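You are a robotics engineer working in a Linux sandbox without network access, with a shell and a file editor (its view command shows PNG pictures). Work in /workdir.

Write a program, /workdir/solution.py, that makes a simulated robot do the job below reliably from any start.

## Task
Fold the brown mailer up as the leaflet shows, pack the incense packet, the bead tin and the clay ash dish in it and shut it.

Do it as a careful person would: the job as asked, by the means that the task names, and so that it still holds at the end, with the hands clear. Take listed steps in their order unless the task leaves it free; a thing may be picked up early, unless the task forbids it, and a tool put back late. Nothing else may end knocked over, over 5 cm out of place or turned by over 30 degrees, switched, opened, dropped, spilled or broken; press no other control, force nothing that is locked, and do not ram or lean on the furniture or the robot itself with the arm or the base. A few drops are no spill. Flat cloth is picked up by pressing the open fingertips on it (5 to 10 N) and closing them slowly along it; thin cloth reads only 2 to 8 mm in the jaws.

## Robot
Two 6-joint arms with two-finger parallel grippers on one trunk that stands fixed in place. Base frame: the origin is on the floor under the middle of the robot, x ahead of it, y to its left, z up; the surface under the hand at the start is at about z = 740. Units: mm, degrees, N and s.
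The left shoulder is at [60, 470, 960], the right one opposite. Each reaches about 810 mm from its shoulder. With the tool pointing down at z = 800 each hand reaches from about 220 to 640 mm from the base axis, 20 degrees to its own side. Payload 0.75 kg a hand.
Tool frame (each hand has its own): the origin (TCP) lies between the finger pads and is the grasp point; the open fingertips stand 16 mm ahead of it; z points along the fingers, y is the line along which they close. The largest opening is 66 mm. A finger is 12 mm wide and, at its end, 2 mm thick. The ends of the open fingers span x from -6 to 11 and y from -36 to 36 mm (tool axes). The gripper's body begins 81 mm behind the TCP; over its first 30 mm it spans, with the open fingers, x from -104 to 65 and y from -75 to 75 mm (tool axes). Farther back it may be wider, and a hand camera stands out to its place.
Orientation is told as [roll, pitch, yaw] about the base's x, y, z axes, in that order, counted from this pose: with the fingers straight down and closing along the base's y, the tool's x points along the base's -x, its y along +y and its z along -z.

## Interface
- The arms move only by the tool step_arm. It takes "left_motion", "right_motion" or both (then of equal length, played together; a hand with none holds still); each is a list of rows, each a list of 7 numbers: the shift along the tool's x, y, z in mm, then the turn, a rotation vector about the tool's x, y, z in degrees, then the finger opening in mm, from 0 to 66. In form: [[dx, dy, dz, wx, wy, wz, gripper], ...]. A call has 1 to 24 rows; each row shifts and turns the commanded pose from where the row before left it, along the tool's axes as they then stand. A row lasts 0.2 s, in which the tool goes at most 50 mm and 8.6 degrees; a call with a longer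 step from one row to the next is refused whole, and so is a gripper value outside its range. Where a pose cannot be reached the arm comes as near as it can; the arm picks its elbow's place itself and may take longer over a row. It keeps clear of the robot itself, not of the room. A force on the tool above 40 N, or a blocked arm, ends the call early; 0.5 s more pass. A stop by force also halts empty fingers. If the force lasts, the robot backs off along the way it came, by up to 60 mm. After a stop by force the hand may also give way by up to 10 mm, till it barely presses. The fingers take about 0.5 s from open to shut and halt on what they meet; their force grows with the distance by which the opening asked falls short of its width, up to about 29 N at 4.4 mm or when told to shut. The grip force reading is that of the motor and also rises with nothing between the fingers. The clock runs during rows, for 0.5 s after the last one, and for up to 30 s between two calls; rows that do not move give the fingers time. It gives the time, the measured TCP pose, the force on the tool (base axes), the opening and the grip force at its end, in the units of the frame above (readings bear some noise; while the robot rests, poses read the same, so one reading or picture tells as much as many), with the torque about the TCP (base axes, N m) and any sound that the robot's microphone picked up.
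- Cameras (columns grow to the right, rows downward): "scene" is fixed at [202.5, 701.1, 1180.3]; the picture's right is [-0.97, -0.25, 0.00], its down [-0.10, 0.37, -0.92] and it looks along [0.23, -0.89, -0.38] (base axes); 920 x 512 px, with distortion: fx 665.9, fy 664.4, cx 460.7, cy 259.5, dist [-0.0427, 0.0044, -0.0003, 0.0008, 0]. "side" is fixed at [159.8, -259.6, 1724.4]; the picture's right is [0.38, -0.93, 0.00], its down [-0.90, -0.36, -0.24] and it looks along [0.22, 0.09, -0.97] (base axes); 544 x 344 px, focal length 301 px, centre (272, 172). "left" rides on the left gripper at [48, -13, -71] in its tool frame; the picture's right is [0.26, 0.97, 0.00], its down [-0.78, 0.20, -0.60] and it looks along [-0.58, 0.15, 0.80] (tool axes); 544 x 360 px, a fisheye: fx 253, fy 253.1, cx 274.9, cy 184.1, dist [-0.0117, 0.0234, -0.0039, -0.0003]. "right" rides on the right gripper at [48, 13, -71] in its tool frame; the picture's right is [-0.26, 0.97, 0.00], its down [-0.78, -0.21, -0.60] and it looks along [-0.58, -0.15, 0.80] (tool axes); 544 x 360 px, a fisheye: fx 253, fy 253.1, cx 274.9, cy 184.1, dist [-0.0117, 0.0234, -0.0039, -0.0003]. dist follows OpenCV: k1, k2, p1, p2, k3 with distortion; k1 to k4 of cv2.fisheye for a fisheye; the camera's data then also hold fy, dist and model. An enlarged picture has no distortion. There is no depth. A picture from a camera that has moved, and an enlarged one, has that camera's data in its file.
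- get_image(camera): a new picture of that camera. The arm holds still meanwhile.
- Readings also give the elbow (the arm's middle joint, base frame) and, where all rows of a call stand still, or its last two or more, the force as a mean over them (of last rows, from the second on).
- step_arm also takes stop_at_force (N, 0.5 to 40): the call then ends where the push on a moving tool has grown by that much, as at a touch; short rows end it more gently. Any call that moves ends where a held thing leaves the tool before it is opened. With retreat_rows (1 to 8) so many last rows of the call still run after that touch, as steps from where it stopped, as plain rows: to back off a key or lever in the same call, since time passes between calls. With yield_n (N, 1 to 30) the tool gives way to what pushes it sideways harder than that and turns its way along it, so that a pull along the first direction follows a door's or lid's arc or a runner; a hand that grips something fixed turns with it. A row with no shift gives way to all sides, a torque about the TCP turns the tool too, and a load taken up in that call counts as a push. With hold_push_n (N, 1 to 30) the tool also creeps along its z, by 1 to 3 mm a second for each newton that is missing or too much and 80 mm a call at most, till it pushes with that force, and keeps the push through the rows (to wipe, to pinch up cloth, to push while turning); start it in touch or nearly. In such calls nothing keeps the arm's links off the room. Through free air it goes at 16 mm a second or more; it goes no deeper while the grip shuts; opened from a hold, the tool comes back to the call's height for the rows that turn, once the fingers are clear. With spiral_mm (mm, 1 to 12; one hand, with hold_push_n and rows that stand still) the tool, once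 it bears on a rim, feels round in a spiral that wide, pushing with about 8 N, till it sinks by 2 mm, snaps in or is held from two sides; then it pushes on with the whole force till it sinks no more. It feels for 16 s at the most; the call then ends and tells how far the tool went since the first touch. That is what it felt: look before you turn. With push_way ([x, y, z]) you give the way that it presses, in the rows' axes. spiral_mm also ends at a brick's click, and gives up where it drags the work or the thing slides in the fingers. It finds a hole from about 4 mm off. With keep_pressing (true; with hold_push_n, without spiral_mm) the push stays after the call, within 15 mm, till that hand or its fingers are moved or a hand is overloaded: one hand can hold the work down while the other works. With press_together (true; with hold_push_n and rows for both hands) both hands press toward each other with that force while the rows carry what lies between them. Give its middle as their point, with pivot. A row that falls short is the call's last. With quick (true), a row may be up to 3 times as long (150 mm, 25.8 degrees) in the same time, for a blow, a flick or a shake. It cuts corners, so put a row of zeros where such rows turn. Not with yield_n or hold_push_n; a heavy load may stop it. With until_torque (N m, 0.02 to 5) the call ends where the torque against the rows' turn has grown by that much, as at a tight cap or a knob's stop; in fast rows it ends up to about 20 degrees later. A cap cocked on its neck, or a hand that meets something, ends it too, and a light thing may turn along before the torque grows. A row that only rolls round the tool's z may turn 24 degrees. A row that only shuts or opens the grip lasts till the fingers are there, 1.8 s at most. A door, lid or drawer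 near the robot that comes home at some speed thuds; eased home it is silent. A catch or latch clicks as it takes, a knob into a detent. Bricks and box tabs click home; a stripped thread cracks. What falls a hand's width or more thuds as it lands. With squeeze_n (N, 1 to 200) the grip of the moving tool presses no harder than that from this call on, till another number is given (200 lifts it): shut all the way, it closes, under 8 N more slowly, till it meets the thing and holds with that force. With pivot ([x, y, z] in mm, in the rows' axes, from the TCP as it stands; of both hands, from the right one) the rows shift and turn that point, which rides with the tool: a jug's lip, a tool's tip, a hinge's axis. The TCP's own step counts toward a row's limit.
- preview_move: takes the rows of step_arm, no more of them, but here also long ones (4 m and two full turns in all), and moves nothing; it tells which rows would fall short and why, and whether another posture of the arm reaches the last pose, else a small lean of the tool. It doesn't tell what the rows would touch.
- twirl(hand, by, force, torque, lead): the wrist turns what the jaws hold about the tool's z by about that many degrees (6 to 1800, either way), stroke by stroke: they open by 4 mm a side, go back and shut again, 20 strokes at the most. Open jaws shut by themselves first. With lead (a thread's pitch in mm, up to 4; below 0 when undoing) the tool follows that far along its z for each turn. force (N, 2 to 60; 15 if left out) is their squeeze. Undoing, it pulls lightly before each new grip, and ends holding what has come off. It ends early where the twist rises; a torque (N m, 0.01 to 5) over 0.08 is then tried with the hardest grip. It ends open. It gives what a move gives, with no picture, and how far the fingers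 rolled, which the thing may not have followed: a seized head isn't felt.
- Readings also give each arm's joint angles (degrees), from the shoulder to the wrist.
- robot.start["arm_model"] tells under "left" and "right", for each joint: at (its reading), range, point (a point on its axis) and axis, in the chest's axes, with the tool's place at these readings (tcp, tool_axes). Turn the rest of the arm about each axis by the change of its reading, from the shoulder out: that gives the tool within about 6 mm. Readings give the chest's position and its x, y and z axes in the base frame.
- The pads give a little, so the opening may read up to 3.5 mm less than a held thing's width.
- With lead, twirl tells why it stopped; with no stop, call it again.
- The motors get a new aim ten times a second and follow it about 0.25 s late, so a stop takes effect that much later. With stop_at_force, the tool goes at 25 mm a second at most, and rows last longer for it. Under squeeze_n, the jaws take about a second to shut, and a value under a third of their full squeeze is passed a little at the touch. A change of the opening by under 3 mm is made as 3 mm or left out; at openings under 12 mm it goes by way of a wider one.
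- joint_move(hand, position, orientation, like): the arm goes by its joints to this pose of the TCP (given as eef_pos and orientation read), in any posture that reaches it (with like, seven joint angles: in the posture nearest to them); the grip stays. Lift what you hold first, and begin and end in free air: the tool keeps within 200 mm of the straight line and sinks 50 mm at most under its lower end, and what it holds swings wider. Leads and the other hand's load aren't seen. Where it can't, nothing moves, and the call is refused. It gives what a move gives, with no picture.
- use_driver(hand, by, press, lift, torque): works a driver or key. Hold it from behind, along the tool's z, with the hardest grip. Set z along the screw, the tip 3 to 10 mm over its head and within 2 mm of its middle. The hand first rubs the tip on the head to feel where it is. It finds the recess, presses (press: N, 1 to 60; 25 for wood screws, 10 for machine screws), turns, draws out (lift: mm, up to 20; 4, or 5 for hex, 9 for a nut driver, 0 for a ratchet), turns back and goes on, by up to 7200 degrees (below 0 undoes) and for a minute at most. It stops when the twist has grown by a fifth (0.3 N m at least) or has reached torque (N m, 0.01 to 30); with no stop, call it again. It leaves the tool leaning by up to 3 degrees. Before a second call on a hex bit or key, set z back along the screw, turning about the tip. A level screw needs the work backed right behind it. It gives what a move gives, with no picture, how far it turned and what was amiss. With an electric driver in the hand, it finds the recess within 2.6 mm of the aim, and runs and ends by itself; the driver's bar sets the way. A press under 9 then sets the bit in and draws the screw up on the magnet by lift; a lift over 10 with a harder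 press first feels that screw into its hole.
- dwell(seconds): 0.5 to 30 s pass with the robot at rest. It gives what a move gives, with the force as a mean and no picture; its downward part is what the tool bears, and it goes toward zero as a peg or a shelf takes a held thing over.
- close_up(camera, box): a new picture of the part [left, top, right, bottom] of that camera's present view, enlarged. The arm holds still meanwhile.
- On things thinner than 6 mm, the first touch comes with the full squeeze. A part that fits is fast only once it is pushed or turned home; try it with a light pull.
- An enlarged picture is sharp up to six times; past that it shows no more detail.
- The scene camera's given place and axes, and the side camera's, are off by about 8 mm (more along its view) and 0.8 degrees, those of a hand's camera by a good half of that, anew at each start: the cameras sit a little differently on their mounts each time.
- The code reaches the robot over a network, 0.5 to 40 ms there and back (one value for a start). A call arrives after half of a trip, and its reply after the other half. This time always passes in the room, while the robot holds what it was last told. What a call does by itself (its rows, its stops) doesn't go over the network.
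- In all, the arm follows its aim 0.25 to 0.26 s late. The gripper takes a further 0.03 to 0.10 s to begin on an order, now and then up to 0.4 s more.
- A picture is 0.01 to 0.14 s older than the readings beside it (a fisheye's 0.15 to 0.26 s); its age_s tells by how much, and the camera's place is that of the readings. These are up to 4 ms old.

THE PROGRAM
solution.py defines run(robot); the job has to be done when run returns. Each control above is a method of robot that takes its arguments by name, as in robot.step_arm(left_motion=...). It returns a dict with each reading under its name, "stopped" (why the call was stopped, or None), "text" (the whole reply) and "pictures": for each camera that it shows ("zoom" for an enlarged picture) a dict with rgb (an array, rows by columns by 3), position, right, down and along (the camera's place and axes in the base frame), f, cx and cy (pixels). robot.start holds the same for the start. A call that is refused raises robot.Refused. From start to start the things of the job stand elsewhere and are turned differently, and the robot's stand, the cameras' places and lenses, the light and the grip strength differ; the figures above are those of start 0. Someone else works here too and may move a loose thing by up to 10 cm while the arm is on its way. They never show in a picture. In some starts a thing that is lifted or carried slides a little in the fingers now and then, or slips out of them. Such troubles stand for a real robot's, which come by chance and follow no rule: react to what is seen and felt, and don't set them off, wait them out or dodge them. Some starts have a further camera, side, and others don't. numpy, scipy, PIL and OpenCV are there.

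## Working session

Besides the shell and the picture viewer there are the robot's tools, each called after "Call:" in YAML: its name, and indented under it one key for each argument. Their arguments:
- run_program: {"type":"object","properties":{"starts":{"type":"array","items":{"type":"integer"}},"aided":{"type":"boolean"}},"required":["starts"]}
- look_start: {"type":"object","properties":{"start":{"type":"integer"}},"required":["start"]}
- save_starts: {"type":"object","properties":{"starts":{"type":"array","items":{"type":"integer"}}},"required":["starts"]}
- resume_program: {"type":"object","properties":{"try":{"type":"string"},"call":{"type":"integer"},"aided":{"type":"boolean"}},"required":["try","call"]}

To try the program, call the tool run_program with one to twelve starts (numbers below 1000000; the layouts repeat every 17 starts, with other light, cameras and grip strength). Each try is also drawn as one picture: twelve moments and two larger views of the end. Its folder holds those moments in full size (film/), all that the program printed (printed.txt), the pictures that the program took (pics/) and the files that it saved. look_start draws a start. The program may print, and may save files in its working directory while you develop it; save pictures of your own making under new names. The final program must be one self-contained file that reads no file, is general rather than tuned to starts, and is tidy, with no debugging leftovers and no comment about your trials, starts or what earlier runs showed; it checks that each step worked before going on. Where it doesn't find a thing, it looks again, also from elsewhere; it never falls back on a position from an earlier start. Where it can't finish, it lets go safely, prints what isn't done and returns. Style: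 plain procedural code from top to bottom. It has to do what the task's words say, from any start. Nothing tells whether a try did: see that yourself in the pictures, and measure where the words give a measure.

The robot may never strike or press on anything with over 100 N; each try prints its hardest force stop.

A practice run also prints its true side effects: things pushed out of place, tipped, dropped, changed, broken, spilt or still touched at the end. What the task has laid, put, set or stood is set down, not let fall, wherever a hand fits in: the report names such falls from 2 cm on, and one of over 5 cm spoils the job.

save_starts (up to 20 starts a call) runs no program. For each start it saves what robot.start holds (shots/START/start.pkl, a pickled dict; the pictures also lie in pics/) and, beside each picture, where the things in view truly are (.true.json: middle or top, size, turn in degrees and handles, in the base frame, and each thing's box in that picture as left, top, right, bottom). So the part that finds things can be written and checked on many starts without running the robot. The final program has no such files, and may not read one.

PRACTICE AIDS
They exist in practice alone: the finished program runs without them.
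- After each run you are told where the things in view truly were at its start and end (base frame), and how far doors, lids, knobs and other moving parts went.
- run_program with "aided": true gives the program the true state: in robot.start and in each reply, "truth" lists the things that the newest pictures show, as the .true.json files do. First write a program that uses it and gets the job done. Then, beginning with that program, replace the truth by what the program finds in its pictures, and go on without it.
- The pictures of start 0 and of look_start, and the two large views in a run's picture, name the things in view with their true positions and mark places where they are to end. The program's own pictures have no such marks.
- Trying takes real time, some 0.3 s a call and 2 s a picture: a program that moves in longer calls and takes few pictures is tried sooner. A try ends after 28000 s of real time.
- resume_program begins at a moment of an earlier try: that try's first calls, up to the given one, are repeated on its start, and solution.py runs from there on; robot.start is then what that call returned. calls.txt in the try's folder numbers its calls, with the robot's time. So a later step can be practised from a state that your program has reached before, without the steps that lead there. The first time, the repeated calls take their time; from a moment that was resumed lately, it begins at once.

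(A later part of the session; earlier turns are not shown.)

```bash
cd /workdir; for d in $(ls -d runs/* | tail -6); do echo "#### $d"; cut -c1-200 $d/log.txt; tail -1 $d/printed.txt; done
```

```text
#### runs/071_start0
    survey 8
    survey 8
lie [ 347.7 -114.7  -73. ] off [-0.3 -2.7 -0. ] yaw0 [ 347.7 -114.7  -73. ]
== mark cal call 36 t 55.2
    [('bead tin', array([509., 190.]), 0.7), ('incense packet', array([ 289., -356.]), 0.74), ('clay ash dish', array([ 516., -364.]), 0.77)]
   seen incense packet [ 287. -354.] 0.85 err [-4. -1.] 0
   seen bead tin [507. 196.] 0.92 err [ 1. -4.] 76
lie [353.8  14.8 -87.9] off [ 0.8 -3.2  0.1] yaw0 [ 347.5 -114.9  -73. ]
== mark drag call 101 t 135.2
[164 t241] loose moved [0. 1. 0.] tilt 0 front=22 back=35 li=14 ri=15
[193 t302] lifted moved [ 4.  0. -1.] tilt 0 front=86 back=52 li=14 lfe=-8 ri=15 rfe=-8
[214 t342] walls moved [-31.   6.  10.] tilt 0 front=86 back=54 li=14 lfe=-8 ri=14 rfe=-8
== mark raise_walls call 214 t 342.0
   [215] SHORT ["left hand out of reach, approached as far as the arm can: row 11 (row 11: the arm would meet the robot's body; short by 9.0 mm and 3.0 degrees)"]
   [216] SHORT ["left hand out of reach, approached as far as the arm can: row 1 (row 1: the arm would meet the robot's body; short by 30.0 mm and 5.0 degrees)"]
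   [217] SHORT ["left hand out of reach, approached as far as the arm can: row 1 (row 1: the arm would meet the robot's body; short by 31.0 mm and 8.0 degrees)"]
   [218] SHORT ["left hand out of reach, approached as far as the arm can: row 1 (row 1: the arm would meet the robot's body; short by 32.0 mm and 8.0 degrees)"]
   [219] SHORT ["left hand out of reach, approached as far as the arm can: row 1 (row 1: the arm would meet the robot's body; short by 32.0 mm and 8.0 degrees)"]
   [220] SHORT ["left hand out of reach, approached as far as the arm can: row 1 (row 1: the arm would meet the robot's body; short by 43.0 mm and 5.0 degrees)"]
   [221] SHORT ["left hand out of reach, approached as far as the arm can: row 1 (row 1: the arm would meet the robot's body; short by 43.0 mm and 9.0 degrees)"]
   [222] SHORT ["left hand out of reach, approached as far as the arm can: row 1 (row 1: the arm would meet the robot's body; short by 48.0 mm and 7.0 degrees)"]
   [224] SHORT ["left hand out of reach, approached as far as the arm can: row 1 (row 1: the arm would meet the robot's body; short by 26.0 mm and 4.0 degrees)"]
   [225] SHORT ["left hand out of reach, approached as far as the arm can: row 2 (row 2: the arm would meet the robot's body; short by 42.0 mm and 7.0 degrees)"]
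[245 t397] lears moved [ 8. -1. -2.] tilt 0 front=86 back=54 li=14 lbe=15 ri=14 rfe=-8
   [249] STOP stopped in row 7 (left hand): the force on the tool passed its limit at 43 N (the readings are from after the 
core.Failed: a move was stopped: stopped in row 7 (left hand): the force on the tool passed its limit at 43 N (the readings are from after the stop); the commanded pose is now the measured one
#### runs/071_start12
    survey 7
    survey 8
lie [ 357.7 -145.2  -96.9] off [ 0.7 -0.2  0.1] yaw0 [ 357.7 -145.2  -96.9]
== mark cal call 36 t 54.9
    [('bead tin', array([403., 169.]), 0.93), ('incense packet', array([ 309., -462.]), 0.71), ('clay ash dish', array([ 499., -411.]), 0.75)]
   seen bead tin [404. 170.] 0.89 err [-1.  2.] 18
lie [362.2   4.4 -92.2] off [ 0.2  0.4 -0.2] yaw0 [ 357.7 -145.2  -96.9]
== mark drag call 85 t 119.9
   [123] SHORT ['left hand out of reach, approached as far as the arm can: row 1 (row 1: joint 2 at its end (1 is at the shoulder); short by 12.0 mm and 0.0 degrees)']
   [124] SHORT ['left hand out of reach, approached as far as the arm can: row 1 (row 1: joint 2 at its end (1 is at the shoulder); short by 9.0 mm and 1.0 degrees)']
[147 t228] loose moved [0. 0. 0.] tilt 0 li=13 ri=15
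[177 t291] lifted moved [ 1.  0. -1.] tilt 0 li=13 ri=15
[198 t332] walls moved [0. 1. 0.] tilt 0 li=13 ri=15
== mark raise_walls call 198 t 331.9
[227 t392] lears moved [0. 0. 0.] tilt 0 li=13 ri=15
[240 t408] swap moved [0. 0. 0.] tilt 0 li=13 ri=15
[268 t468] ears moved [ 0. -1.  0.] tilt 0 li=13 ri=15
== mark fold_ears call 268 t 468.0
[284 t486] floor moved [0. 0. 0.] tilt 0 li=13 ri=15
[307 t519] squared moved [0. 0. 0.] tilt 0 li=13 ri=15
[325 t547] leftraised moved [0. 0. 0.] tilt 0 lo=62 li=16 ri=15
   [332] STOP stopped in row 18 (left hand): the force on the tool passed its limit at 42 N (the readings are from after the
core.Failed: a move was stopped: stopped in row 18 (left hand): the force on the tool passed its limit at 42 N (the readings are from after the stop); the commanded pose is now the measured one
#### runs/071_start14
    survey 7
    survey 7
lie [ 366.8   58.8 -110.1] off [ 0.8 -1.2 -0.1] yaw0 [ 366.8   58.8 -110.1]
== mark cal call 36 t 56.3
    [('bead tin', array([436., 344.]), 0.92), ('incense packet', array([ 390., -275.]), 0.77), ('clay ash dish', array([ 468., -223.]), 0.84)]
   seen incense packet [ 330. -273.] 0.58 err [37. -3.] 1
   seen incense packet [ 293. -271.] 0.69 err [ 0. -1.] -0
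   seen incense packet [ 292. -272.] 0.79 err [-1. -2.] 1
   seen clay ash dish [ 466. -225.] 0.93 err [ 0. -2.] 9
lie [366.1  52.  -93.5] off [ 0.1 -1.  -0.5] yaw0 [ 366.6   58.8 -110.1]
== mark drag call 107 t 139.7
[169 t254] loose moved [ 0.  0. -1.] tilt 0 front=23 back=35 li=14 ri=14
[198 t317] lifted moved [1. 1. 0.] tilt 0 front=88 back=52 li=14 lfe=-14 ri=14 rfe=-14
[217 t356] walls moved [-3.  1.  1.] tilt 0 front=88 back=86 li=14 lfe=-14 lbe=-11 ri=14 rfe=-14 rbe=-11
== mark raise_walls call 217 t 355.6
[247 t415] lears moved [0. 0. 0.] tilt 0 front=80 back=78 li=14 lfe=87 lbe=86 ri=14 rfe=-14 rbe=-11
[260 t431] swap moved [1. 0. 0.] tilt 0 front=80 back=78 li=14 lfe=87 lbe=86 ri=14 rfe=-14 rbe=-11
[290 t493] ears moved [ 1. -1.  0.] tilt 0 front=82 back=78 li=14 lfe=87 lbe=86 ri=14 rfe=89 rbe=86
== mark fold_ears call 290 t 492.7
[306 t510] floor moved [0. 0. 0.] tilt 0 front=82 back=78 li=14 lfe=87 ri=14 rfe=89 rbe=86
[330 t543] squared moved [-1.  0.  0.] tilt 0 front=88 back=87 li=14 lfe=87 ri=14 rfe=89 rbe=86
[347 t570] leftraised moved [0. 0. 0.] tilt 0 front=88 back=86 lt=15 li=21 ri=14 rfe=89 rbe=86
   [359] heard: click, click
[370 t605] lseated moved [0. 1. 0.] tilt 0 front=88 back=88 lo=90 lt=82 li=99 lfe=90 lbe=90 rfe=89
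[388 t632] rightraised moved [0. 0. 0.] tilt 0 front=88 back=88 lo=90 lt=82 li=99 lfe=90 lbe=90 rt=14 ri=20
   [401] heard: click, click
[418 t687] box moved [ 1.  6. -1.] tilt 0 front=89 back=89 lo=90 lt=82 li=98 lfe=90 lbe=90 ro=90 rt=81 ri=98 rfe=90 rbe=90
== mark roll_sides call 418 t 686.8
   seen incense packet [ 557.3 -260.3] 0.89 err [-0.7 -1.3] -0
   [430] SHORT ['right hand out of reach, approached as far as the arm can: row 8 (row 8: joint 2 at its end (1 is at the shoulder); short by 8.0 mm and 2.0 degrees)']
   [432] SHORT ['right hand out of reach, approached as far as the arm can: row 1 (row 1: joint 2 at its end (1 is at the shoulder); short by 9.0 mm and 1.0 degrees)']
   [433] SHORT ['right hand out of reach, approached as far as the arm can: row 1 (row 1: joint 2 at its end (1 is at the shoulder); short by 11.0 mm and 1.0 degrees)']
   [434] SHORT ['right hand out of reach, approached as far as the arm can: row 1 (row 1: joint 2 at its end (1 is at the shoulder); short by 18.0 mm and 3.0 degrees)']
   [435] SHORT ['right hand out of reach, approached as far as the arm can: row 1 (row 1: joint 2 at its end (1 is at the shoulder); short by 21.0 mm and 4.0 degrees)']
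[455 t741] packet moved [-3. 10.  0.] tilt 0 front=89 back=90 lo=90 lt=82 li=98 lfe=90 lbe=90 ro=90 rt=81 ri=98 rfe=90 rbe=90
     incense packet [ 22.3 -16.4  12. ] yaw 90.51626043617796 tilt 0
     bead tin [-280.8   49.9    9. ] yaw 34.516260436177944 tilt 0
     clay ash dish [292.9 127.3   8. ] yaw 84.51626043617794 tilt 0
   seen bead tin [436. 345.] 0.90 err [ 1. -1.] 60
[492 t796] tin moved [ -6. -19.  -1.] tilt 0 front=89 back=90 lo=90 lt=82 li=98 lfe=90 lbe=90 ro=90 rt=81 ri=98 rfe=90 rbe=90
     incense packet [ 20.  -20.3  32. ] yaw 90.51626043617796 tilt 40
     bead tin [-60.5   2.1  12. ] yaw 145.51626043617796 tilt 180
     clay ash dish [271.1 136.6   8. ] yaw 85.51626043617794 tilt 0
   seen clay ash dish [ 466.7 -233.9] 0.94 err [-0.3 -1.9] 10
[525 t845] dish moved [-2. -4.  0.] tilt 0 front=89 back=90 lo=90 lt=82 li=98 lfe=90 lbe=90 ro=90 rt=81 ri=98 rfe=90 rbe=90
     incense packet [ 30.8 -17.2  12. ] yaw 90.51626043617796 tilt 0
     bead tin [-60.5   2.1  12. ] yaw 145.51626043617796 tilt 180
     clay ash dish [  9.7 -17.3  29. ] yaw 166.51626043617796 tilt 0
== mark pack_things call 525 t 844.8
[541 t861] leftheld moved [ 8. -4. -2.] tilt 0 front=89 back=90 lo=90 lt=82 li=98 lfe=90 lbe=90 ro=90 rt=81 ri=98 rbe=90
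[568 t914] leftwing moved [-1. -1.  1.] tilt 0 front=90 back=90 lo=90 lt=82 li=98 lw=95 lfe=90 lbe=90 ro=90 rt=81 ri=98 rfe=90 rbe=90
[584 t930] rightheld moved [3. 3. 0.] tilt 0 front=90 back=90 lo=90 lt=82 li=98 lw=95 lbe=90 ro=90 rt=81 ri=98 rfe=90 rbe=90
[613 t986] rightwing moved [-1.  2. -1.] tilt 0 front=90 back=90 lo=90 lt=82 li=98 lw=95 lfe=90 lbe=90 ro=90 rt=81 ri=98 rw=94 rfe=90 rbe=90
== mark fold_wings call 613 t 986.2
[629 t1004] top moved [0. 0. 0.] tilt 0 front=90 back=90 lt=82 lw=95 ro=90 rt=81 ri=98 rw=94 rfe=90 rbe=90
[649 t1041] flap moved [ 4.  0. -2.] tilt 0 front=90 back=90 flap=54 lt=82 lw=95 ro=90 rt=81 ri=98 rw=94 rfe=90 rbe=90
    0 55 38
    6 76 38
    14 98 38
    24 114 36
    38 120 33
    52 120 31
    62 117 29
    71 112 27
[702 t1116] shut moved [-2.  0.  0.] tilt 0 front=89 back=91 lid=78 flap=99 lo=90 lt=82 li=98 lw=100 lfe=90 lbe=90 ro=90 rt=81 ri=98 rw=94 rfe=90 rbe=90
     incense packet [ 31.2 -17.2  12. ] yaw 90.51626043617796 tilt 0
     bead tin [-59.4   3.1  12. ] yaw 144.51626043617796 tilt 180
     clay ash dish [ -1.5 -15.6  22. ] yaw 164.51626043617796 tilt 43
== mark shut call 703 t 1116.6
#### runs/071_start2
    survey 7
    survey 7
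lie [361.4  90.9 -79.3] off [ 0.4 -4.1 -0.3] yaw0 [361.4  90.9 -79.3]
== mark cal call 36 t 55.0
    [('bead tin', array([434., 371.]), 0.91), ('clay ash dish', array([ 540., -129.]), 0.7), ('incense packet', array([ 424., -226.]), 0.63)]
   seen incense packet [ 426. -228.] 0.78 err [ 0. -5.] 1
lie [361.4  51.5 -88.4] off [ 0.4 -4.5 -0.4] yaw0 [361.1  91.  -79.3]
== mark drag call 85 t 117.3
[146 t228] loose moved [-2.  1. -1.] tilt 0 front=22 back=36 li=14 ri=15
[175 t290] lifted moved [ 3.  0. -1.] tilt 0 front=87 back=53 li=14 lfe=-12 ri=15 rfe=-12
[194 t328] walls moved [-3.  1.  1.] tilt 0 front=87 back=87 li=14 lfe=-12 lbe=-12 ri=15 rfe=-12 rbe=-12
== mark raise_walls call 194 t 328.4
[223 t387] lears moved [0. 0. 0.] tilt 0 front=82 back=77 li=14 lfe=88 lbe=86 ri=15 rfe=-12 rbe=-12
[236 t402] swap moved [0. 0. 0.] tilt 0 front=82 back=77 li=14 lfe=88 lbe=86 ri=15 rfe=-12 rbe=-12
[265 t462] ears moved [0. 0. 0.] tilt 0 front=82 back=78 li=14 lfe=88 lbe=86 ri=15 rfe=88 rbe=86
== mark fold_ears call 265 t 461.9
[281 t480] floor moved [0. 0. 0.] tilt 0 front=82 back=78 li=14 lfe=88 ri=15 rfe=88 rbe=86
[304 t513] squared moved [0. 0. 1.] tilt 0 front=88 back=87 li=14 ri=15 rfe=88 rbe=86
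[322 t541] leftraised moved [0. 1. 0.] tilt 0 front=88 back=87 lt=14 li=21 ri=14 rfe=88 rbe=86
   [329] STOP stopped in row 7 (left hand): the held thing left the tool; the commanded pose is now the measured one
   [331] heard: click, click
core.Failed: the tabs of the left side did not click home
#### runs/071_start5
    survey 8
    survey 8
lie [ 376.2  -82.2 -129.5] off [ 3.2 -1.2 -0.5] yaw0 [ 376.2  -82.2 -129.5]
== mark cal call 36 t 54.6
    [('bead tin', array([349., 230.]), 0.92), ('incense packet', array([ 365., -323.]), 0.77), ('clay ash dish', array([ 496., -354.]), 0.77)]
   seen bead tin [348. 230.] 0.89 err [3. 0.] -26
   seen incense packet [ 365. -326.] 0.89 err [ 0. -2.] -1
lie [374.8  25.  -96.3] off [ 3.8 -2.  -0.3] yaw0 [ 376.6  -82.2 -129.5]
== mark drag call 100 t 134.9
[162 t247] loose moved [-1. -3.  1.] tilt 0 front=23 back=35 li=14 ri=15
[192 t309] lifted moved [-1.  1.  0.] tilt 0 front=89 back=53 li=14 lfe=-18 ri=15 rfe=-18
[213 t349] walls moved [-1.  0.  0.] tilt 0 front=88 back=87 li=14 lfe=-17 lbe=-14 ri=15 rfe=-17 rbe=-14
== mark raise_walls call 213 t 348.6
[242 t406] lears moved [1. 0. 0.] tilt 0 front=79 back=76 li=14 lfe=87 lbe=88 ri=15 rfe=-17 rbe=-14
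[255 t422] swap moved [0. 0. 0.] tilt 0 front=79 back=76 li=14 lfe=87 lbe=88 ri=15 rfe=-17 rbe=-14
[285 t483] ears moved [ 0. -1.  0.] tilt 0 front=82 back=77 li=14 lfe=87 lbe=88 ri=15 rfe=88 rbe=88
== mark fold_ears call 285 t 482.7
[301 t500] floor moved [0. 0. 0.] tilt 0 front=82 back=77 li=14 lfe=87 ri=15 rfe=88 rbe=88
[326 t534] squared moved [0. 0. 0.] tilt 0 front=89 back=88 li=14 lfe=87 ri=15 rfe=88 rbe=88
[343 t561] leftraised moved [0. 1. 0.] tilt 0 front=88 back=88 lt=12 li=21 ri=15 rfe=88 rbe=88
   [350] STOP stopped in row 8 (left hand): the held thing left the tool; the commanded pose is now the measured one
   [354] heard: click, click
[367 t597] lseated moved [1. 2. 0.] tilt 0 front=88 back=88 lo=90 lt=85 li=95 lfe=90 lbe=90 rfe=88
[385 t624] rightraised moved [0. 0. 0.] tilt 0 front=88 back=88 lo=90 lt=85 li=95 lfe=90 lbe=90 rt=11 ri=22
   [397] heard: click, click
[414 t678] box moved [ 0.  5. -1.] tilt 0 front=89 back=89 lo=90 lt=85 li=94 lfe=90 lbe=90 ro=90 rt=82 ri=98 rfe=90 rbe=90
== mark roll_sides call 414 t 677.6
   seen incense packet [ 419.4 -282. ] 0.91 err [ 0.4 -2. ] -1
[452 t731] packet moved [1. 0. 0.] tilt 0 front=89 back=89 lo=90 lt=85 li=94 lfe=90 lbe=90 ro=90 rt=82 ri=98 rfe=90 rbe=90
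     incense packet [-50.   -3.3  12. ] yaw 85.30429335292081 tilt 0
     bead tin [-285.7   99.4    9. ] yaw 123.30429335292081 tilt 0
     clay ash dish [367.4 162.5   8. ] yaw 39.30429335292081 tilt 0
   seen bead tin [510. 301.] 0.85 err [ 5. -2.] -27
[486 t783] tin moved [0. 1. 0.] tilt 0 front=89 back=89 lo=90 lt=85 li=94 lfe=90 lbe=90 ro=90 rt=82 ri=98 rfe=90 rbe=90
     incense packet [-50.9  -3.4  12. ] yaw 85.30429335292081 tilt 0
     bead tin [47.9 21.6 12. ] yaw 32.30429335292081 tilt 0
     clay ash dish [368.4 162.6   8. ] yaw 39.30429335292081 tilt 0
   seen clay ash dish [ 497. -356.] 0.94 err [ 1. -3.] 57
[520 t831] dish moved [0. 0. 0.] tilt 0 front=89 back=89 lo=90 lt=85 li=94 lfe=90 lbe=90 ro=90 rt=82 ri=98 rfe=90 rbe=90
     incense packet [-50.9  -3.4  12. ] yaw 85.30429335292081 tilt 0
     bead tin [47.9 21.6 12. ] yaw 32.30429335292081 tilt 0
     clay ash dish [  6.2 -20.2  11. ] yaw 123.30429335292081 tilt 0
== mark pack_things call 520 t 830.8
[536 t846] leftheld moved [0. 0. 0.] tilt 0 front=89 back=90 lo=90 lt=85 li=94 lfe=90 lbe=90 ro=90 rt=82 ri=98 rbe=90
[563 t900] leftwing moved [ 0. -1.  0.] tilt 0 front=90 back=90 lo=90 lt=85 li=94 lw=96 lfe=90 lbe=90 ro=90 rt=82 ri=98 rfe=90 rbe=90
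[578 t915] rightheld moved [5. 2. 0.] tilt 0 front=90 back=90 lo=90 lt=85 li=94 lw=96 lbe=90 ro=90 rt=82 ri=98 rfe=90 rbe=90
[605 t968] rightwing moved [-3.  1. -2.] tilt 0 front=90 back=90 lo=90 lt=85 li=94 lw=96 lfe=90 lbe=90 ro=90 rt=82 ri=98 rw=96 rfe=90 rbe=90
== mark fold_wings call 605 t 968.5
[621 t986] top moved [0. 0. 0.] tilt 0 front=90 back=90 lt=85 lw=96 ro=90 rt=82 ri=98 rw=96 rfe=90 rbe=90
[640 t1022] flap moved [ 6.  2. -3.] tilt 0 front=90 back=90 flap=54 lt=85 lw=96 ro=90 rt=82 ri=98 rw=96 rfe=90 rbe=90
    0 55 38
    6 76 38
    14 98 38
    24 114 36
    38 120 33
    52 120 31
    62 117 29
    71 112 27
[692 t1096] shut moved [0. 0. 0.] tilt 0 front=89 back=91 lid=91 flap=88 lo=90 lt=85 li=94 lw=96 lfe=90 lbe=90 ro=90 rt=82 ri=98 rw=96 rfe=90 rbe=90
     incense packet [-51.2  -3.9  12. ] yaw 85.30429335292081 tilt 0
     bead tin [48.6 22.2 12. ] yaw 32.30429335292081 tilt 0
     clay ash dish [  6. -20.  11.] yaw 124.30429335292081 tilt 0
== mark shut call 693 t 1096.7
#### runs/071_start9
    survey 1
    survey 7
lie [ 321.9 -187.4  -73.9] off [ 0.9 -4.4  0.1] yaw0 [ 321.9 -187.4  -73.9]
== mark cal call 36 t 59.1
    [('bead tin', array([416., 122.]), 0.93), ('incense packet', array([ 479., -415.]), 0.69), ('clay ash dish', array([ 572., -317.]), 0.78)]
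   seen bead tin [430. 134.] 0.86 err [8. 2.] 15
   seen bead tin [428. 133.] 0.87 err [6. 1.] 15
lie [347.   12.7 -90.6] off [-1.  -1.3 -0.6] yaw0 [ 320.2 -184.4  -73.7]
== mark drag call 87 t 126.8
   [124] SHORT ["left hand out of reach, approached as far as the arm can: row 3 (row 3: the arm would meet the robot's body; short by 5.0 mm and 1.0 degrees)"]
   [125] SHORT ["left hand out of reach, approached as far as the arm can: row 1 (row 1: the arm would meet the robot's body; short by 36.0 mm and 5.0 degrees)"]
   [126] SHORT ["left hand out of reach, approached as far as the arm can: row 1 (row 1: the arm would meet the robot's body; short by 37.0 mm and 7.0 degrees)"]
[151 t233] loose moved [ 1.  0. -2.] tilt 0 li=15 ri=15
[180 t296] lifted moved [0. 0. 0.] tilt 0 li=15 ri=15
[200 t336] walls moved [0. 0. 0.] tilt 0 li=15 ri=15
== mark raise_walls call 200 t 335.6
[228 t396] lears moved [0. 0. 0.] tilt 0 li=14 ri=15
[241 t411] swap moved [0. 0. 0.] tilt 0 li=14 ri=15
[270 t473] ears moved [ 0. -1.  0.] tilt 0 li=14 ri=15
== mark fold_ears call 270 t 472.8
[285 t490] floor moved [0. 0. 0.] tilt 0 li=14 ri=15
[310 t524] squared moved [0. 1. 0.] tilt 0 li=14 ri=15
[327 t552] leftraised moved [0. 0. 0.] tilt 0 lo=61 li=17 ri=15
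   [333] STOP stopped in row 18 (left hand): the force on the tool passed its limit at 41 N (the readings are from after the
core.Failed: a move was stopped: stopped in row 18 (left hand): the force on the tool passed its limit at 41 N (the readings are from after the stop); the commanded pose is now the measured one
```

```bash
cd /workdir; ls; wc -l core.py box.py see.py route.py work.py pack.py steps.py dev.py solution.py mock.py; cat core.py
```

```text
__pycache__
a.png
b.png
blank_raw.png
box.py
calfit.pkl
chk.py
clear.py
core.py
dev.py
fingcams.pkl
lib.py
m_scene.png
m_side.png
mock.py
mont.py
old
pack.py
pics
plot.py
route.py
runs
see.py
shots
solution.py
start0
steps.py
stiff.py
t1.py
t2.py
v.sh
vis.py
work.py
  496 core.py
   40 box.py
  105 see.py
  147 route.py
  479 work.py
  204 pack.py
  132 steps.py
  171 dev.py
    8 solution.py
   60 mock.py
 1842 total
import re
from types import SimpleNamespace

import cv2
import numpy as np
from scipy.ndimage import gaussian_filter1d
from scipy.optimize import least_squares
from scipy.spatial import cKDTree
from scipy.spatial.transform import Rotation

TABLE = 740.0
CARD = 2.9
TIP = np.array([2.8, 0, 16.0])
SIDE = {"left": -1, "right": 1}
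OTHER = {"left": "right", "right": "left"}
X, Y, Z = np.eye(3)


class Failed(Exception):
    """A step of the job could not be done."""


class Slipped(Failed):
    """The thing that was being carried has left the fingers."""


# ---------------------------------------------------------------- geometry

def sin(degrees):
    return np.sin(np.radians(degrees))


def cos(degrees):
    return np.cos(np.radians(degrees))


def unit(v):
    return np.asarray(v, float) / np.linalg.norm(v)


def turn(axis, degrees=1.0):
    """Rotation matrix for a turn about an axis, or for a rotation vector in degrees."""
    return cv2.Rodrigues(np.asarray(axis, float) * np.radians(degrees))[0]


def turn_vector(R):
    return Rotation.from_matrix(R).as_rotvec(degrees=True)


def axes(along, closing):
    """Tool axes with the fingers pointing one way and closing, as nearly as can be, another."""
    z = unit(along)
    y = unit(closing - z * np.dot(closing, z))
    return np.c_[np.cross(y, z), y, z]


# ---------------------------------------------------------------- the arms

def forward(hand, q):
    """TCP, tool axes and the places of the joints for six joint angles."""
    s = SIDE[hand]
    R, p = turn(s * Z, q[0]), np.array([60, -470.0 * s, 960])
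    places = [p]
    for axis, angle, link in ((Y, q[1], [59.55, 0, 300]), (Y, q[2], [0, 0, 300]), (s * Z, q[3], [0, 0, 0]),
                              (Y, q[4], [0, 0, 0]), (s * Z, q[5], [0, 0, 199.75])):
        R = R @ turn(axis, angle)
        p = p + R @ link
        places.append(p)
    return p, R, places


def inverse(hand, p, R):
    """Joint angles for a pose of the TCP; None where it lies out of reach."""
    s = SIDE[hand]
    wrist = p - 199.75 * R[:, 2] - [60, -470.0 * s, 960]
    upper, crook = np.hypot(59.55, 300), np.degrees(np.arctan2(59.55, 300))
    c = (wrist @ wrist - upper ** 2 - 300 ** 2) / (600 * upper)
    if abs(c) >= 1:
        return None
    bend = np.degrees(np.arccos(c))
    waist = np.degrees(np.arctan2(wrist[1], wrist[0]))
    shoulder = np.degrees(np.arctan2(np.hypot(*wrist[:2]), wrist[2])
                          - np.arctan2(300 * sin(bend), upper + 300 * cos(bend))) - crook
    W = (turn(Z, waist) @ turn(Y, shoulder + bend + crook)).T @ R
    roll, pitch, spin = np.degrees([np.arctan2(W[1, 2], W[0, 2]), np.arccos(np.clip(W[2, 2], -1, 1)),
                                    np.arctan2(W[2, 1], -W[2, 0])])
    return np.array([s * waist, shoulder, bend + crook, s * roll, pitch, s * spin])


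def discomfort(q):
    """By how many degrees an arm's joints lie outside the ranges in which it works well."""
    if q is None:
        return 1000
    return np.sum(np.maximum([-170, -100, 40, -130, 20, -166] - q, 0) + np.maximum(q - [170, 64, 172, 130, 120, 166], 0))


def weight_torques(hand, q):
    """Torques in N m that the arm's own weight puts on the shoulder and on the elbow."""
    _, R, places = forward(hand, q)
    shoulder, elbow, wrist = places[:3]
    out = turn(SIDE[hand] * Z, q[0])[:, 0] * 9.81 / 1000
    outer = 0.4 * (0.6 * elbow + 0.4 * wrist) + 0.25 * (0.15 * elbow + 0.85 * wrist) + 0.75 * (wrist + 95 * R[:, 2])
    return np.array([(outer - 1.4 * shoulder + 0.544 * (elbow - shoulder)) @ out, (outer - 1.4 * elbow) @ out])


def reading_error(hand, q, fit):
    """How far the joints truly stand from their readings: a fixed part and the sag under weight."""
    error = fit[:6].copy()
    error[1:3] += fit[6:8] * weight_torques(hand, q)
    return error


def read_pose(reply, hand):
    R = Rotation.from_euler("xyz", reply[hand + "_orientation"], degrees=True).as_matrix() @ np.diag([-1.0, 1, -1])
    return np.array(reply[hand + "_eef_pos"], float), R


def read_joints(job, hand):
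    q = inverse(hand, *read_pose(job.reply, hand))
    return np.delete(job.reply[hand + "_joint angles"], 2) if q is None else q


def true_joints(job, hand):
    q = read_joints(job, hand)
    return q + reading_error(hand, q, job.arm[hand].fit)


def tip_pose(job, hand):
    """Where the point midway between the fingertips truly is, with the tool's axes."""
    p, R, _ = forward(hand, true_joints(job, hand))
    return p + R @ TIP, R


def tip_joints(hand, tip, R):
    return inverse(hand, tip - R @ TIP, R)


def new_job(robot):
    job = SimpleNamespace(robot=robot, reply=robot.start, arm={}, views=[], lies=[], origin=None, frame=None, angles={},
                          things={}, table_views=[], carrying=False, clicks=0)
    for hand in SIDE:
        fit = np.zeros(14)
        fit[7] = -0.1
        job.arm[hand] = SimpleNamespace(fit=fit, sent=read_pose(robot.start, hand), grip=66.0, way=np.zeros(6),
                                        bias=np.zeros(6), drift=np.zeros(6), push=NO_PUSH)
        job.arm[hand].aim = true_joints(job, hand)
        job.arm[hand].anchor = job.arm[hand].aim.copy()
    return job


NO_PUSH = np.zeros(3)
SOFTNESS = np.array([0.74, 0.2, 0.26, 1.1, 0.6, 4.0])
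FRICTION = np.array([0.28, 0.65, 0.42, 0.12, 0.1, 0.28])


def lead(hand, q, way):
    """By how much the joints' commands must lead them against friction and weight."""
    ahead = FRICTION * way
    ahead[1:3] += np.array([-0.2, 0.2]) - np.array([0.12, 0.0]) * (weight_torques(hand, q) - 6)
    return ahead


def push_lead(hand, q, push):
    """By how much the soft joints' commands must lead them for the fingertips to push with a force."""
    if not np.any(push):
        return np.zeros(6)
    tips = np.array([p + R @ TIP for p, R, _ in (forward(hand, q + 0.01 * e) for e in np.eye(7, 6))])
    return SOFTNESS * ((tips[:6] - tips[6]) @ push) / np.radians(10)


def command_rows(arm, hand, path):
    """Rows of step_arm that take the true joints along a path of (joints, opening, push)."""
    rows = []
    for q, grip, push in path:
        moves = np.abs(q - arm.anchor) > 0.04
        arm.way = np.where(moves, np.sign(q - arm.anchor), arm.way)
        arm.anchor = np.where(moves, q, arm.anchor)
        arm.drift = arm.drift * np.exp(-np.abs(q - arm.aim).max() / 15)
        p, R, _ = forward(hand, q - reading_error(hand, q, arm.fit) + lead(hand, q, arm.way)
                          + push_lead(hand, q, push) + arm.bias + arm.drift)
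        p0, R0 = arm.sent
        shift, swing = R0.T @ (p - p0), turn_vector(R0.T @ R)
        share = min(1, 49.5 / (np.linalg.norm(shift) + 1e-9), 8.5 / (np.linalg.norm(swing) + 1e-9))
        rows.append([*map(float, shift * share), *map(float, swing * share), float(grip)])
        arm.sent = (p0 + R0 @ shift * share, R0 @ turn(swing * share))
        arm.aim, arm.grip, arm.push = q, grip, push
    return rows


def learn_lead(job, hand):
    """With the hand at rest in free air, take up what is left between its aim and its place."""
    arm, q = job.arm[hand], true_joints(job, hand)
    miss = np.clip(arm.aim - q, -1.5, 1.5)
    arm.bias += 0.15 * (miss + arm.drift)
    arm.drift = 0.85 * (miss + arm.drift)
    arm.aim, arm.anchor = q, q.copy()


def play(job, paths, **options):
    """Run joint paths of one or both hands together.

    Card that springs out from between the fingers ends a call and slackens both arms; such a call is taken up again.
    """
    while any(paths.values()):
        count = min(24, max(map(len, paths.values())))
        paths = {hand: path + (path[-1:] or [held_row(job, hand)]) * (count - len(path)) for hand, path in paths.items()}
        motions = {hand + "_motion": command_rows(job.arm[hand], hand, path[:count]) for hand, path in paths.items()}
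        job.reply = job.robot.step_arm(**motions, **options)
        job.clicks += job.reply["text"].count("click")
        options.pop("squeeze_n", None)
        stopped = job.reply["stopped"]
        if not stopped:
            paths = {hand: path[count:] for hand, path in paths.items()}
            for hand, arm in job.arm.items():
                if hand + " hand out of reach" in job.reply["text"]:
                    arm.sent = read_pose(job.reply, hand)
            continue
        for hand, arm in job.arm.items():
            arm.sent = read_pose(job.reply, hand)
        if job.carrying or "left the tool" not in stopped:
            for hand, arm in job.arm.items():
                arm.aim, arm.push = true_joints(job, hand), NO_PUSH
                arm.anchor = arm.aim.copy()
            raise (Slipped if "left the tool" in stopped else Failed)("a move was stopped: " + stopped)
        row = re.search(r"row (\d+)", stopped)
        done = int(row.group(1)) if row else count
        paths = {hand: paths[hand][done - 1:] + paths[hand][-1:] if hand in paths else [] for hand in SIDE}


def held_row(job, hand):
    arm = job.arm[hand]
    return arm.aim, arm.grip, arm.push


def aim_pose(job, hand):
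    p, R, _ = forward(hand, job.arm[hand].aim)
    return p + R @ TIP, R


def line_path(job, hand, stations, step=25.0):
    """Joint path that takes the fingertips straight through stations of (tip, axes, opening[, push])."""
    (p0, R0), push0, path = aim_pose(job, hand), job.arm[hand].push, []
    for p, R, grip, *push in stations:
        swing, push = turn_vector(R0.T @ R), push[0] if push else NO_PUSH
        count = int(max(np.linalg.norm(p - p0) / step, np.linalg.norm(swing) / min(6.0, step / 2.5),
                        np.linalg.norm(push - push0) / 5)) + 1
        for share in np.arange(1, count + 1) / count:
            q = tip_joints(hand, p0 + (p - p0) * share, R0 @ turn(swing * share))
            if q is None:
                raise Failed("the %s hand does not reach" % hand)
            path.append((q, grip, push0 + (push - push0) * share))
        p0, R0, push0 = p, R, push
    return path


def joint_path(hand, q0, q1, grip):
    """Joint path for a long way through free air."""
    for count in range(1, 90):
        way = np.linspace(q0, q1, count + 1)
        poses = [forward(hand, q) for q in way]
        if np.abs(q1 - q0).max() < 11 * count and all(
                np.linalg.norm(a[0] - b[0]) < 42 and np.linalg.norm(turn_vector(a[1].T @ b[1])) < 7.5
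                for a, b in zip(poses, poses[1:])):
            break
    return [(q, grip, NO_PUSH) for q in way[1:]]


def arrive(job, hand, path):
    """End a path through free air exactly: stop a little short in every joint, then creep up by the readings."""
    arm, (goal, grip, _) = job.arm[hand], path[-1]
    came = ([arm.aim] + [row[0] for row in path])[-2]
    way = np.where(np.abs(goal - came) > 0.5, np.sign(goal - came), np.sign(goal - arm.aim))
    short = goal - 0.5 * way
    play(job, {hand: path[:-1] + [(short - 0.3 * way, grip, NO_PUSH), (short, grip, NO_PUSH)]})
    for share in (0.75, 1, 1):
        learn_lead(job, hand)
        rest = np.maximum((goal - arm.aim) * way, 0)
        if rest.max() < 0.1:
            break
        play(job, {hand: [(arm.aim + share * rest * way, grip, NO_PUSH)]})
    learn_lead(job, hand)


# ---------------------------------------------------------------- pictures

def project(camera, points):
    """Pixels of points of the base frame."""
    d = np.asarray(points, float) - camera["position"]
    x, y, z = d @ camera["right"], d @ camera["down"], d @ camera["along"]
    k = camera.get("dist")
    if camera.get("model") == "fisheye":
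        r = np.hypot(x, y) + 1e-9
        t = np.arctan2(r, z)
        t2 = np.minimum(t * t, 3)
        scale = t * (1 + t2 * (k[0] + t2 * (k[1] + t2 * (k[2] + t2 * k[3])))) / r
        u, v = x * scale, y * scale
    else:
        u, v = x / np.maximum(z, 1), y / np.maximum(z, 1)
        if k is not None:
            r2 = np.minimum(u * u + v * v, 2)
            scale = 1 + r2 * (k[0] + r2 * (k[1] + r2 * k[4]))
            u, v = (u * scale + 2 * k[2] * u * v + k[3] * (r2 + 2 * u * u),
                    v * scale + k[2] * (r2 + 2 * v * v) + 2 * k[3] * u * v)
    return np.stack([camera["f"] * u + camera["cx"], camera.get("fy", camera["f"]) * v + camera["cy"]], -1)


def camera_axes(camera):
    return np.c_[camera["right"], camera["down"], camera["along"]]


def placed(camera, position, R):
    return {**camera, "position": position, "right": R[:, 0], "down": R[:, 1], "along": R[:, 2]}


def nudged(camera, change):
    """The camera shifted by three numbers in mm and turned by three in degrees."""
    return placed(camera, camera["position"] + change[:3], turn(change[3:]) @ camera_axes(camera))


def sample(image, pixels):
    """Values of a one-channel image between its pixels; zero outside it."""
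    flat = pixels.reshape(-1, 2).astype(np.float32)
    grid = np.pad(flat, ((0, -len(flat) % 1024), (0, 0))).reshape(-1, 1024, 2)
    return cv2.remap(image, grid[..., 0], grid[..., 1], cv2.INTER_LINEAR).ravel()[:len(flat)].reshape(pixels.shape[:-1])


def camera_pose(view, fit):
    """Where a hand's camera truly was, given the fit of that arm's joints and of the camera's mount."""
    p, R, _ = forward(view.hand, view.q + reading_error(view.hand, view.q, fit))
    return p + R @ (view.mount + fit[8:11]), R @ turn(fit[11:]) @ view.mount_axes


def hand_view(job, hand):
    """A new picture of a hand's camera, placed where the camera truly is."""
    picture = job.robot.get_image(camera=hand)["pictures"][hand]
    p, R = read_pose(job.reply, hand)
    view = SimpleNamespace(hand=hand, q=read_joints(job, hand), mount=R.T @ (picture["position"] - p),
                           mount_axes=R.T @ camera_axes(picture))
    view.camera = placed(picture, *camera_pose(view, job.arm[hand].fit))
    return view


# ---------------------------------------------------------------- the flat blank in pictures

OUTLINE = [[(0, -106), (5, -107), (9, -110.5), (11, -116.9), (90.5, -116.9), (90.5, -115.3), (114.6, -113.1),
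            (139.5, -99.4), (139.5, -60), (135.3, -56.2)],
           [(139, -55.3), (157, -55.3), (157, -51.3), (223.4, -48.4), (223.4, -40)],
           [(223.4, -17), (223.4, 17)],
           [(223.4, 40), (223.4, 48.4), (157, 51.3), (157, 55.3), (139, 55.3)],
           [(135.3, 56.2), (139.5, 60), (139.5, 99.4), (114.6, 113.1), (98, 114.6)],
           [(101.6, 125.4), (109.4, 130.7), (120.3, 142.6), (128.2, 152.3), (135.9, 163.2), (135.9, 195.3),
            (82.8, 214.1), (82.8, 221)],
           [(77.5, 223), (77.5, 256), (75.5, 265), (71, 272), (64, 276.4), (55.5, 277.8), (0, 277.8)]]
CREASES = [[(0, -54), (88, -54)], [(0, 54), (88, 54)], [(0, 117), (80, 117)], [(0, 220.5), (76, 220.5)],
           [(93.2, -14), (93.2, 14)], [(93.2, 42), (93.2, 50)], [(93.2, -50), (93.2, -42)], [(160, -48), (160, 48)],
           [(86.6, 19), (86.6, 37)], [(86.6, -37), (86.6, -19)], [(90, -112), (90, -60)], [(90, 60), (90, 112)],
           [(82, 124), (82, 210)]]


def blank_marks():
    """Points along the flat blank's rim and creases, with their outward normals and a flag for creases."""
    marks = []
    for crease, lines in enumerate((OUTLINE, CREASES)):
        for line in lines:
            for a, b in zip(np.array(line, float), line[1:]):
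                count, (dx, dy) = int(round(np.linalg.norm(b - a) / 4)), unit(b - a)
                for k in range(count):
                    x, y = a + (b - a) * (k + 0.5) / count
                    marks += [[s * x, y, CARD, s * dy, -dx, 0, crease] for s in (1, -1)]
    marks = np.array(marks)
    return marks[:, :3], marks[:, 3:6], marks[:, 6] > 0


def tones(camera):
    """A hue that is higher on wood than on card, the log brightness, and where either can be trusted."""
    log = np.log(cv2.GaussianBlur(camera["rgb"].astype(np.float32), (0, 0), 0.7) + 3)
    hue, light = 2.5 * log[..., 1] - log[..., 2] - 1.5 * log[..., 0], log[..., 1]
    good = ((log[..., 0] - log[..., 2] > 0.3) & (light > np.percentile(light, 80) - 1)).astype(np.uint8)
    good = cv2.morphologyEx(good, cv2.MORPH_CLOSE, np.ones((5, 5), np.uint8))
    return hue, light, cv2.erode(good, np.ones((5, 5), np.uint8), borderValue=0).astype(np.float32)


def match_blank(camera, origin, frame, doubt=1.0):
    """Move a camera till the flat blank's model fits its picture.

    Gives the moved camera, the information matrix of its pose and the share of the marks that were found.
    """
    hue, light, good = tones(camera)
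    points, normals, crease = blank_marks()
    width = np.where(np.abs(points[:, 0]) == 160, 4.5, 2.4)
    points, normals = points @ frame.T + origin, normals @ frame.T
    points[~crease & (np.sum(normals * (camera["position"] - points), 1) > 0), 2] -= CARD

    def marks_seen(change):
        moved = nudged(camera, change)
        at = project(moved, points)
        along = project(moved, points + np.cross(normals, Z)) - at
        along /= np.linalg.norm(along, axis=1)[:, None]
        across = np.c_[-along[:, 1], along[:, 0]]
        scale = np.sum(across * (project(moved, points + normals) - at), 1)
        return at, along, across * np.sign(scale)[:, None], np.abs(scale)

    smooth = cv2.GaussianBlur(hue * good, (0, 0), 3) / (cv2.GaussianBlur(good, (0, 0), 3) + 1e-3)
    slopes = [np.clip(cv2.Sobel(smooth, -1, *way) / 8, -0.01, 0.01) * good for way in ((1, 0), (0, 1))]
    across = marks_seen(np.zeros(6))[2][~crease]
    random, spread = np.random.default_rng(0), np.array([8, 8, 6, 3, 3, 3]) * doubt
    tried = random.normal(size=(400, 6)) * spread
    for shrink in (0.4, 0.25, 0.15, 0.1, 0.05):
        at = np.array([project(nudged(camera, change), points[~crease]) for change in tried])
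        score = np.sum(sample(slopes[0], at) * across[:, 0] + sample(slopes[1], at) * across[:, 1], 1)
        best = tried[np.argsort(-score)[:12]]
        tried = np.r_[best, np.repeat(best, 14, 0) + random.normal(size=(168, 6)) * spread * shrink]
    change, offsets, index = best[0], np.arange(-30, 30.1, 0.5), np.arange(len(points))
    prior = np.diag(1 / np.array([15, 15, 15, 6, 6, 6.0]) ** 2)
    for reach in (8, 6, 5, 4, 3, 2.5, 2.5):
        at, along, across, scale = marks_seen(change)
        grid = (at[:, None, None] + offsets[None, :, None, None] * across[:, None, None]
                + np.arange(-3, 4, 1.5)[None, None, :, None] * along[:, None, None])
        clear = cv2.erode((sample(good, grid).min(2) > 0.9).astype(np.uint8), np.ones((1, 13), np.uint8)) > 0
        answer = gaussian_filter1d(sample(hue, grid).mean(2), 3.5, order=1) / 0.005
        profile, sigmas = sample(light, grid).mean(2), np.round(np.clip(width * scale * 2, 2, 14))
        for sigma in np.unique(sigmas[crease]):
            these = crease & (sigmas == sigma)
            answer[these] = gaussian_filter1d(profile[these], sigma, order=2) * sigma ** 2 / 0.018
        distance, weight = nearest_peaks(np.where(clear & (np.abs(offsets) <= reach + 1), answer, 0), offsets, reach)
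        slope = np.stack([np.sum((project(nudged(camera, change + e * 0.01), points) - at) * across, 1) * 100
                          for e in np.eye(6)], 1)
        step, information, trust = robust_step(slope, distance, weight, max(1.5, reach / 2.5), prior, change)
        change = change + step
    return nudged(camera, change), information, trust.sum() / max(60, clear[index, 60].sum())


def nearest_peaks(answer, offsets, reach):
    """For each row of answers, the offset of a strong peak near the middle and a weight for it."""
    peaks = np.where((answer >= np.roll(answer, 1, 1)) & (answer >= np.roll(answer, -1, 1)), answer, 0)
    k = np.clip(np.argmax(np.minimum(peaks, 2) * np.exp(-0.5 * (offsets / reach) ** 2), 1), 1, len(offsets) - 2)
    a, b, c = (answer[np.arange(len(answer)), k + d] for d in (-1, 0, 1))
    fine = np.clip((c - a) / np.maximum(2 * (2 * b - a - c), 1e-6), -1, 1) * (offsets[1] - offsets[0])
    return offsets[k] + fine, np.clip((b - 0.3) / 0.5, 0, 1) * (a > 0) * (c > 0)


def robust_step(slope, distance, weight, scale, prior, so_far):
    """A Gauss-Newton step that gives little weight to what does not fit."""
    step = np.zeros(slope.shape[1])
    for _ in range(6):
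        trust = weight / (1 + ((distance - slope @ step) / scale) ** 2) ** 2
        information = slope.T @ (slope * trust[:, None]) + prior
        step = np.linalg.solve(information, slope.T @ (trust * distance) - prior @ so_far)
    return step, information, trust


# ---------------------------------------------------------------- calibration on the flat blank

FIT_DOUBT = np.array([1.5, 1.5, 1.5, 2.5, 1.5, 2.5, 0.05, 0.08, 4, 4, 4, 0.5, 0.5, 0.5])


def note_blank(job, view, lie, doubt):
    """Note where a hand's camera stands against the flat blank, which its picture shows near a given lie."""
    origin, frame = lie_frame(lie)
    camera, information, view.share = match_blank(view.camera, origin, frame, doubt)
    if view.share < 0.35:
        return False
    view.position, view.axes = frame.T @ (camera["position"] - origin), frame.T @ camera_axes(camera)
    spread = 4 * np.linalg.inv(information) + np.diag([0.4, 0.4, 0.4, 0.12, 0.12, 0.12]) ** 2
    view.whiten, view.lie = np.linalg.inv(np.linalg.cholesky(spread)), len(job.lies) - 1
    job.views.append(view)
    return True


def lie_frame(lie):
    return np.array([lie[0], lie[1], TABLE]), turn(Z, lie[2])


def calibrate(job):
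    """Fit both arms' joint errors, their cameras' mounts and each lie of the blank to all views of it."""
    usual = np.zeros(14)
    usual[7] = -0.1

    def misses(x):
        fits, lies = {"left": x[:14], "right": x[14:28]}, x[28:].reshape(-1, 3)
        out = [(fit - usual) / FIT_DOUBT for fit in fits.values()] + [(lies - job.lies).ravel() / 30]
        for view in job.views:
            (p, R), (origin, frame) = camera_pose(view, fits[view.hand]), lie_frame(lies[view.lie])
            miss = view.whiten @ np.r_[p - origin - frame @ view.position, turn_vector(R @ (frame @ view.axes).T)]
            out.append(miss / (1 + miss @ miss / 25) ** 0.35)
        return np.concatenate(out)

    x = least_squares(misses, np.r_[job.arm["left"].fit, job.arm["right"].fit, np.ravel(job.lies)],
                      ftol=1e-4, max_nfev=15).x
    for hand, fit in (("left", x[:14]), ("right", x[14:28])):
        arm = job.arm[hand]
        change = reading_error(hand, arm.aim, fit) - reading_error(hand, arm.aim, arm.fit)
        arm.fit, arm.aim, arm.anchor = fit, arm.aim + change, arm.anchor + change
    job.lies = list(x[28:].reshape(-1, 3))
    job.origin, job.frame = lie_frame(job.lies[-1])
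    return misses(x)
```

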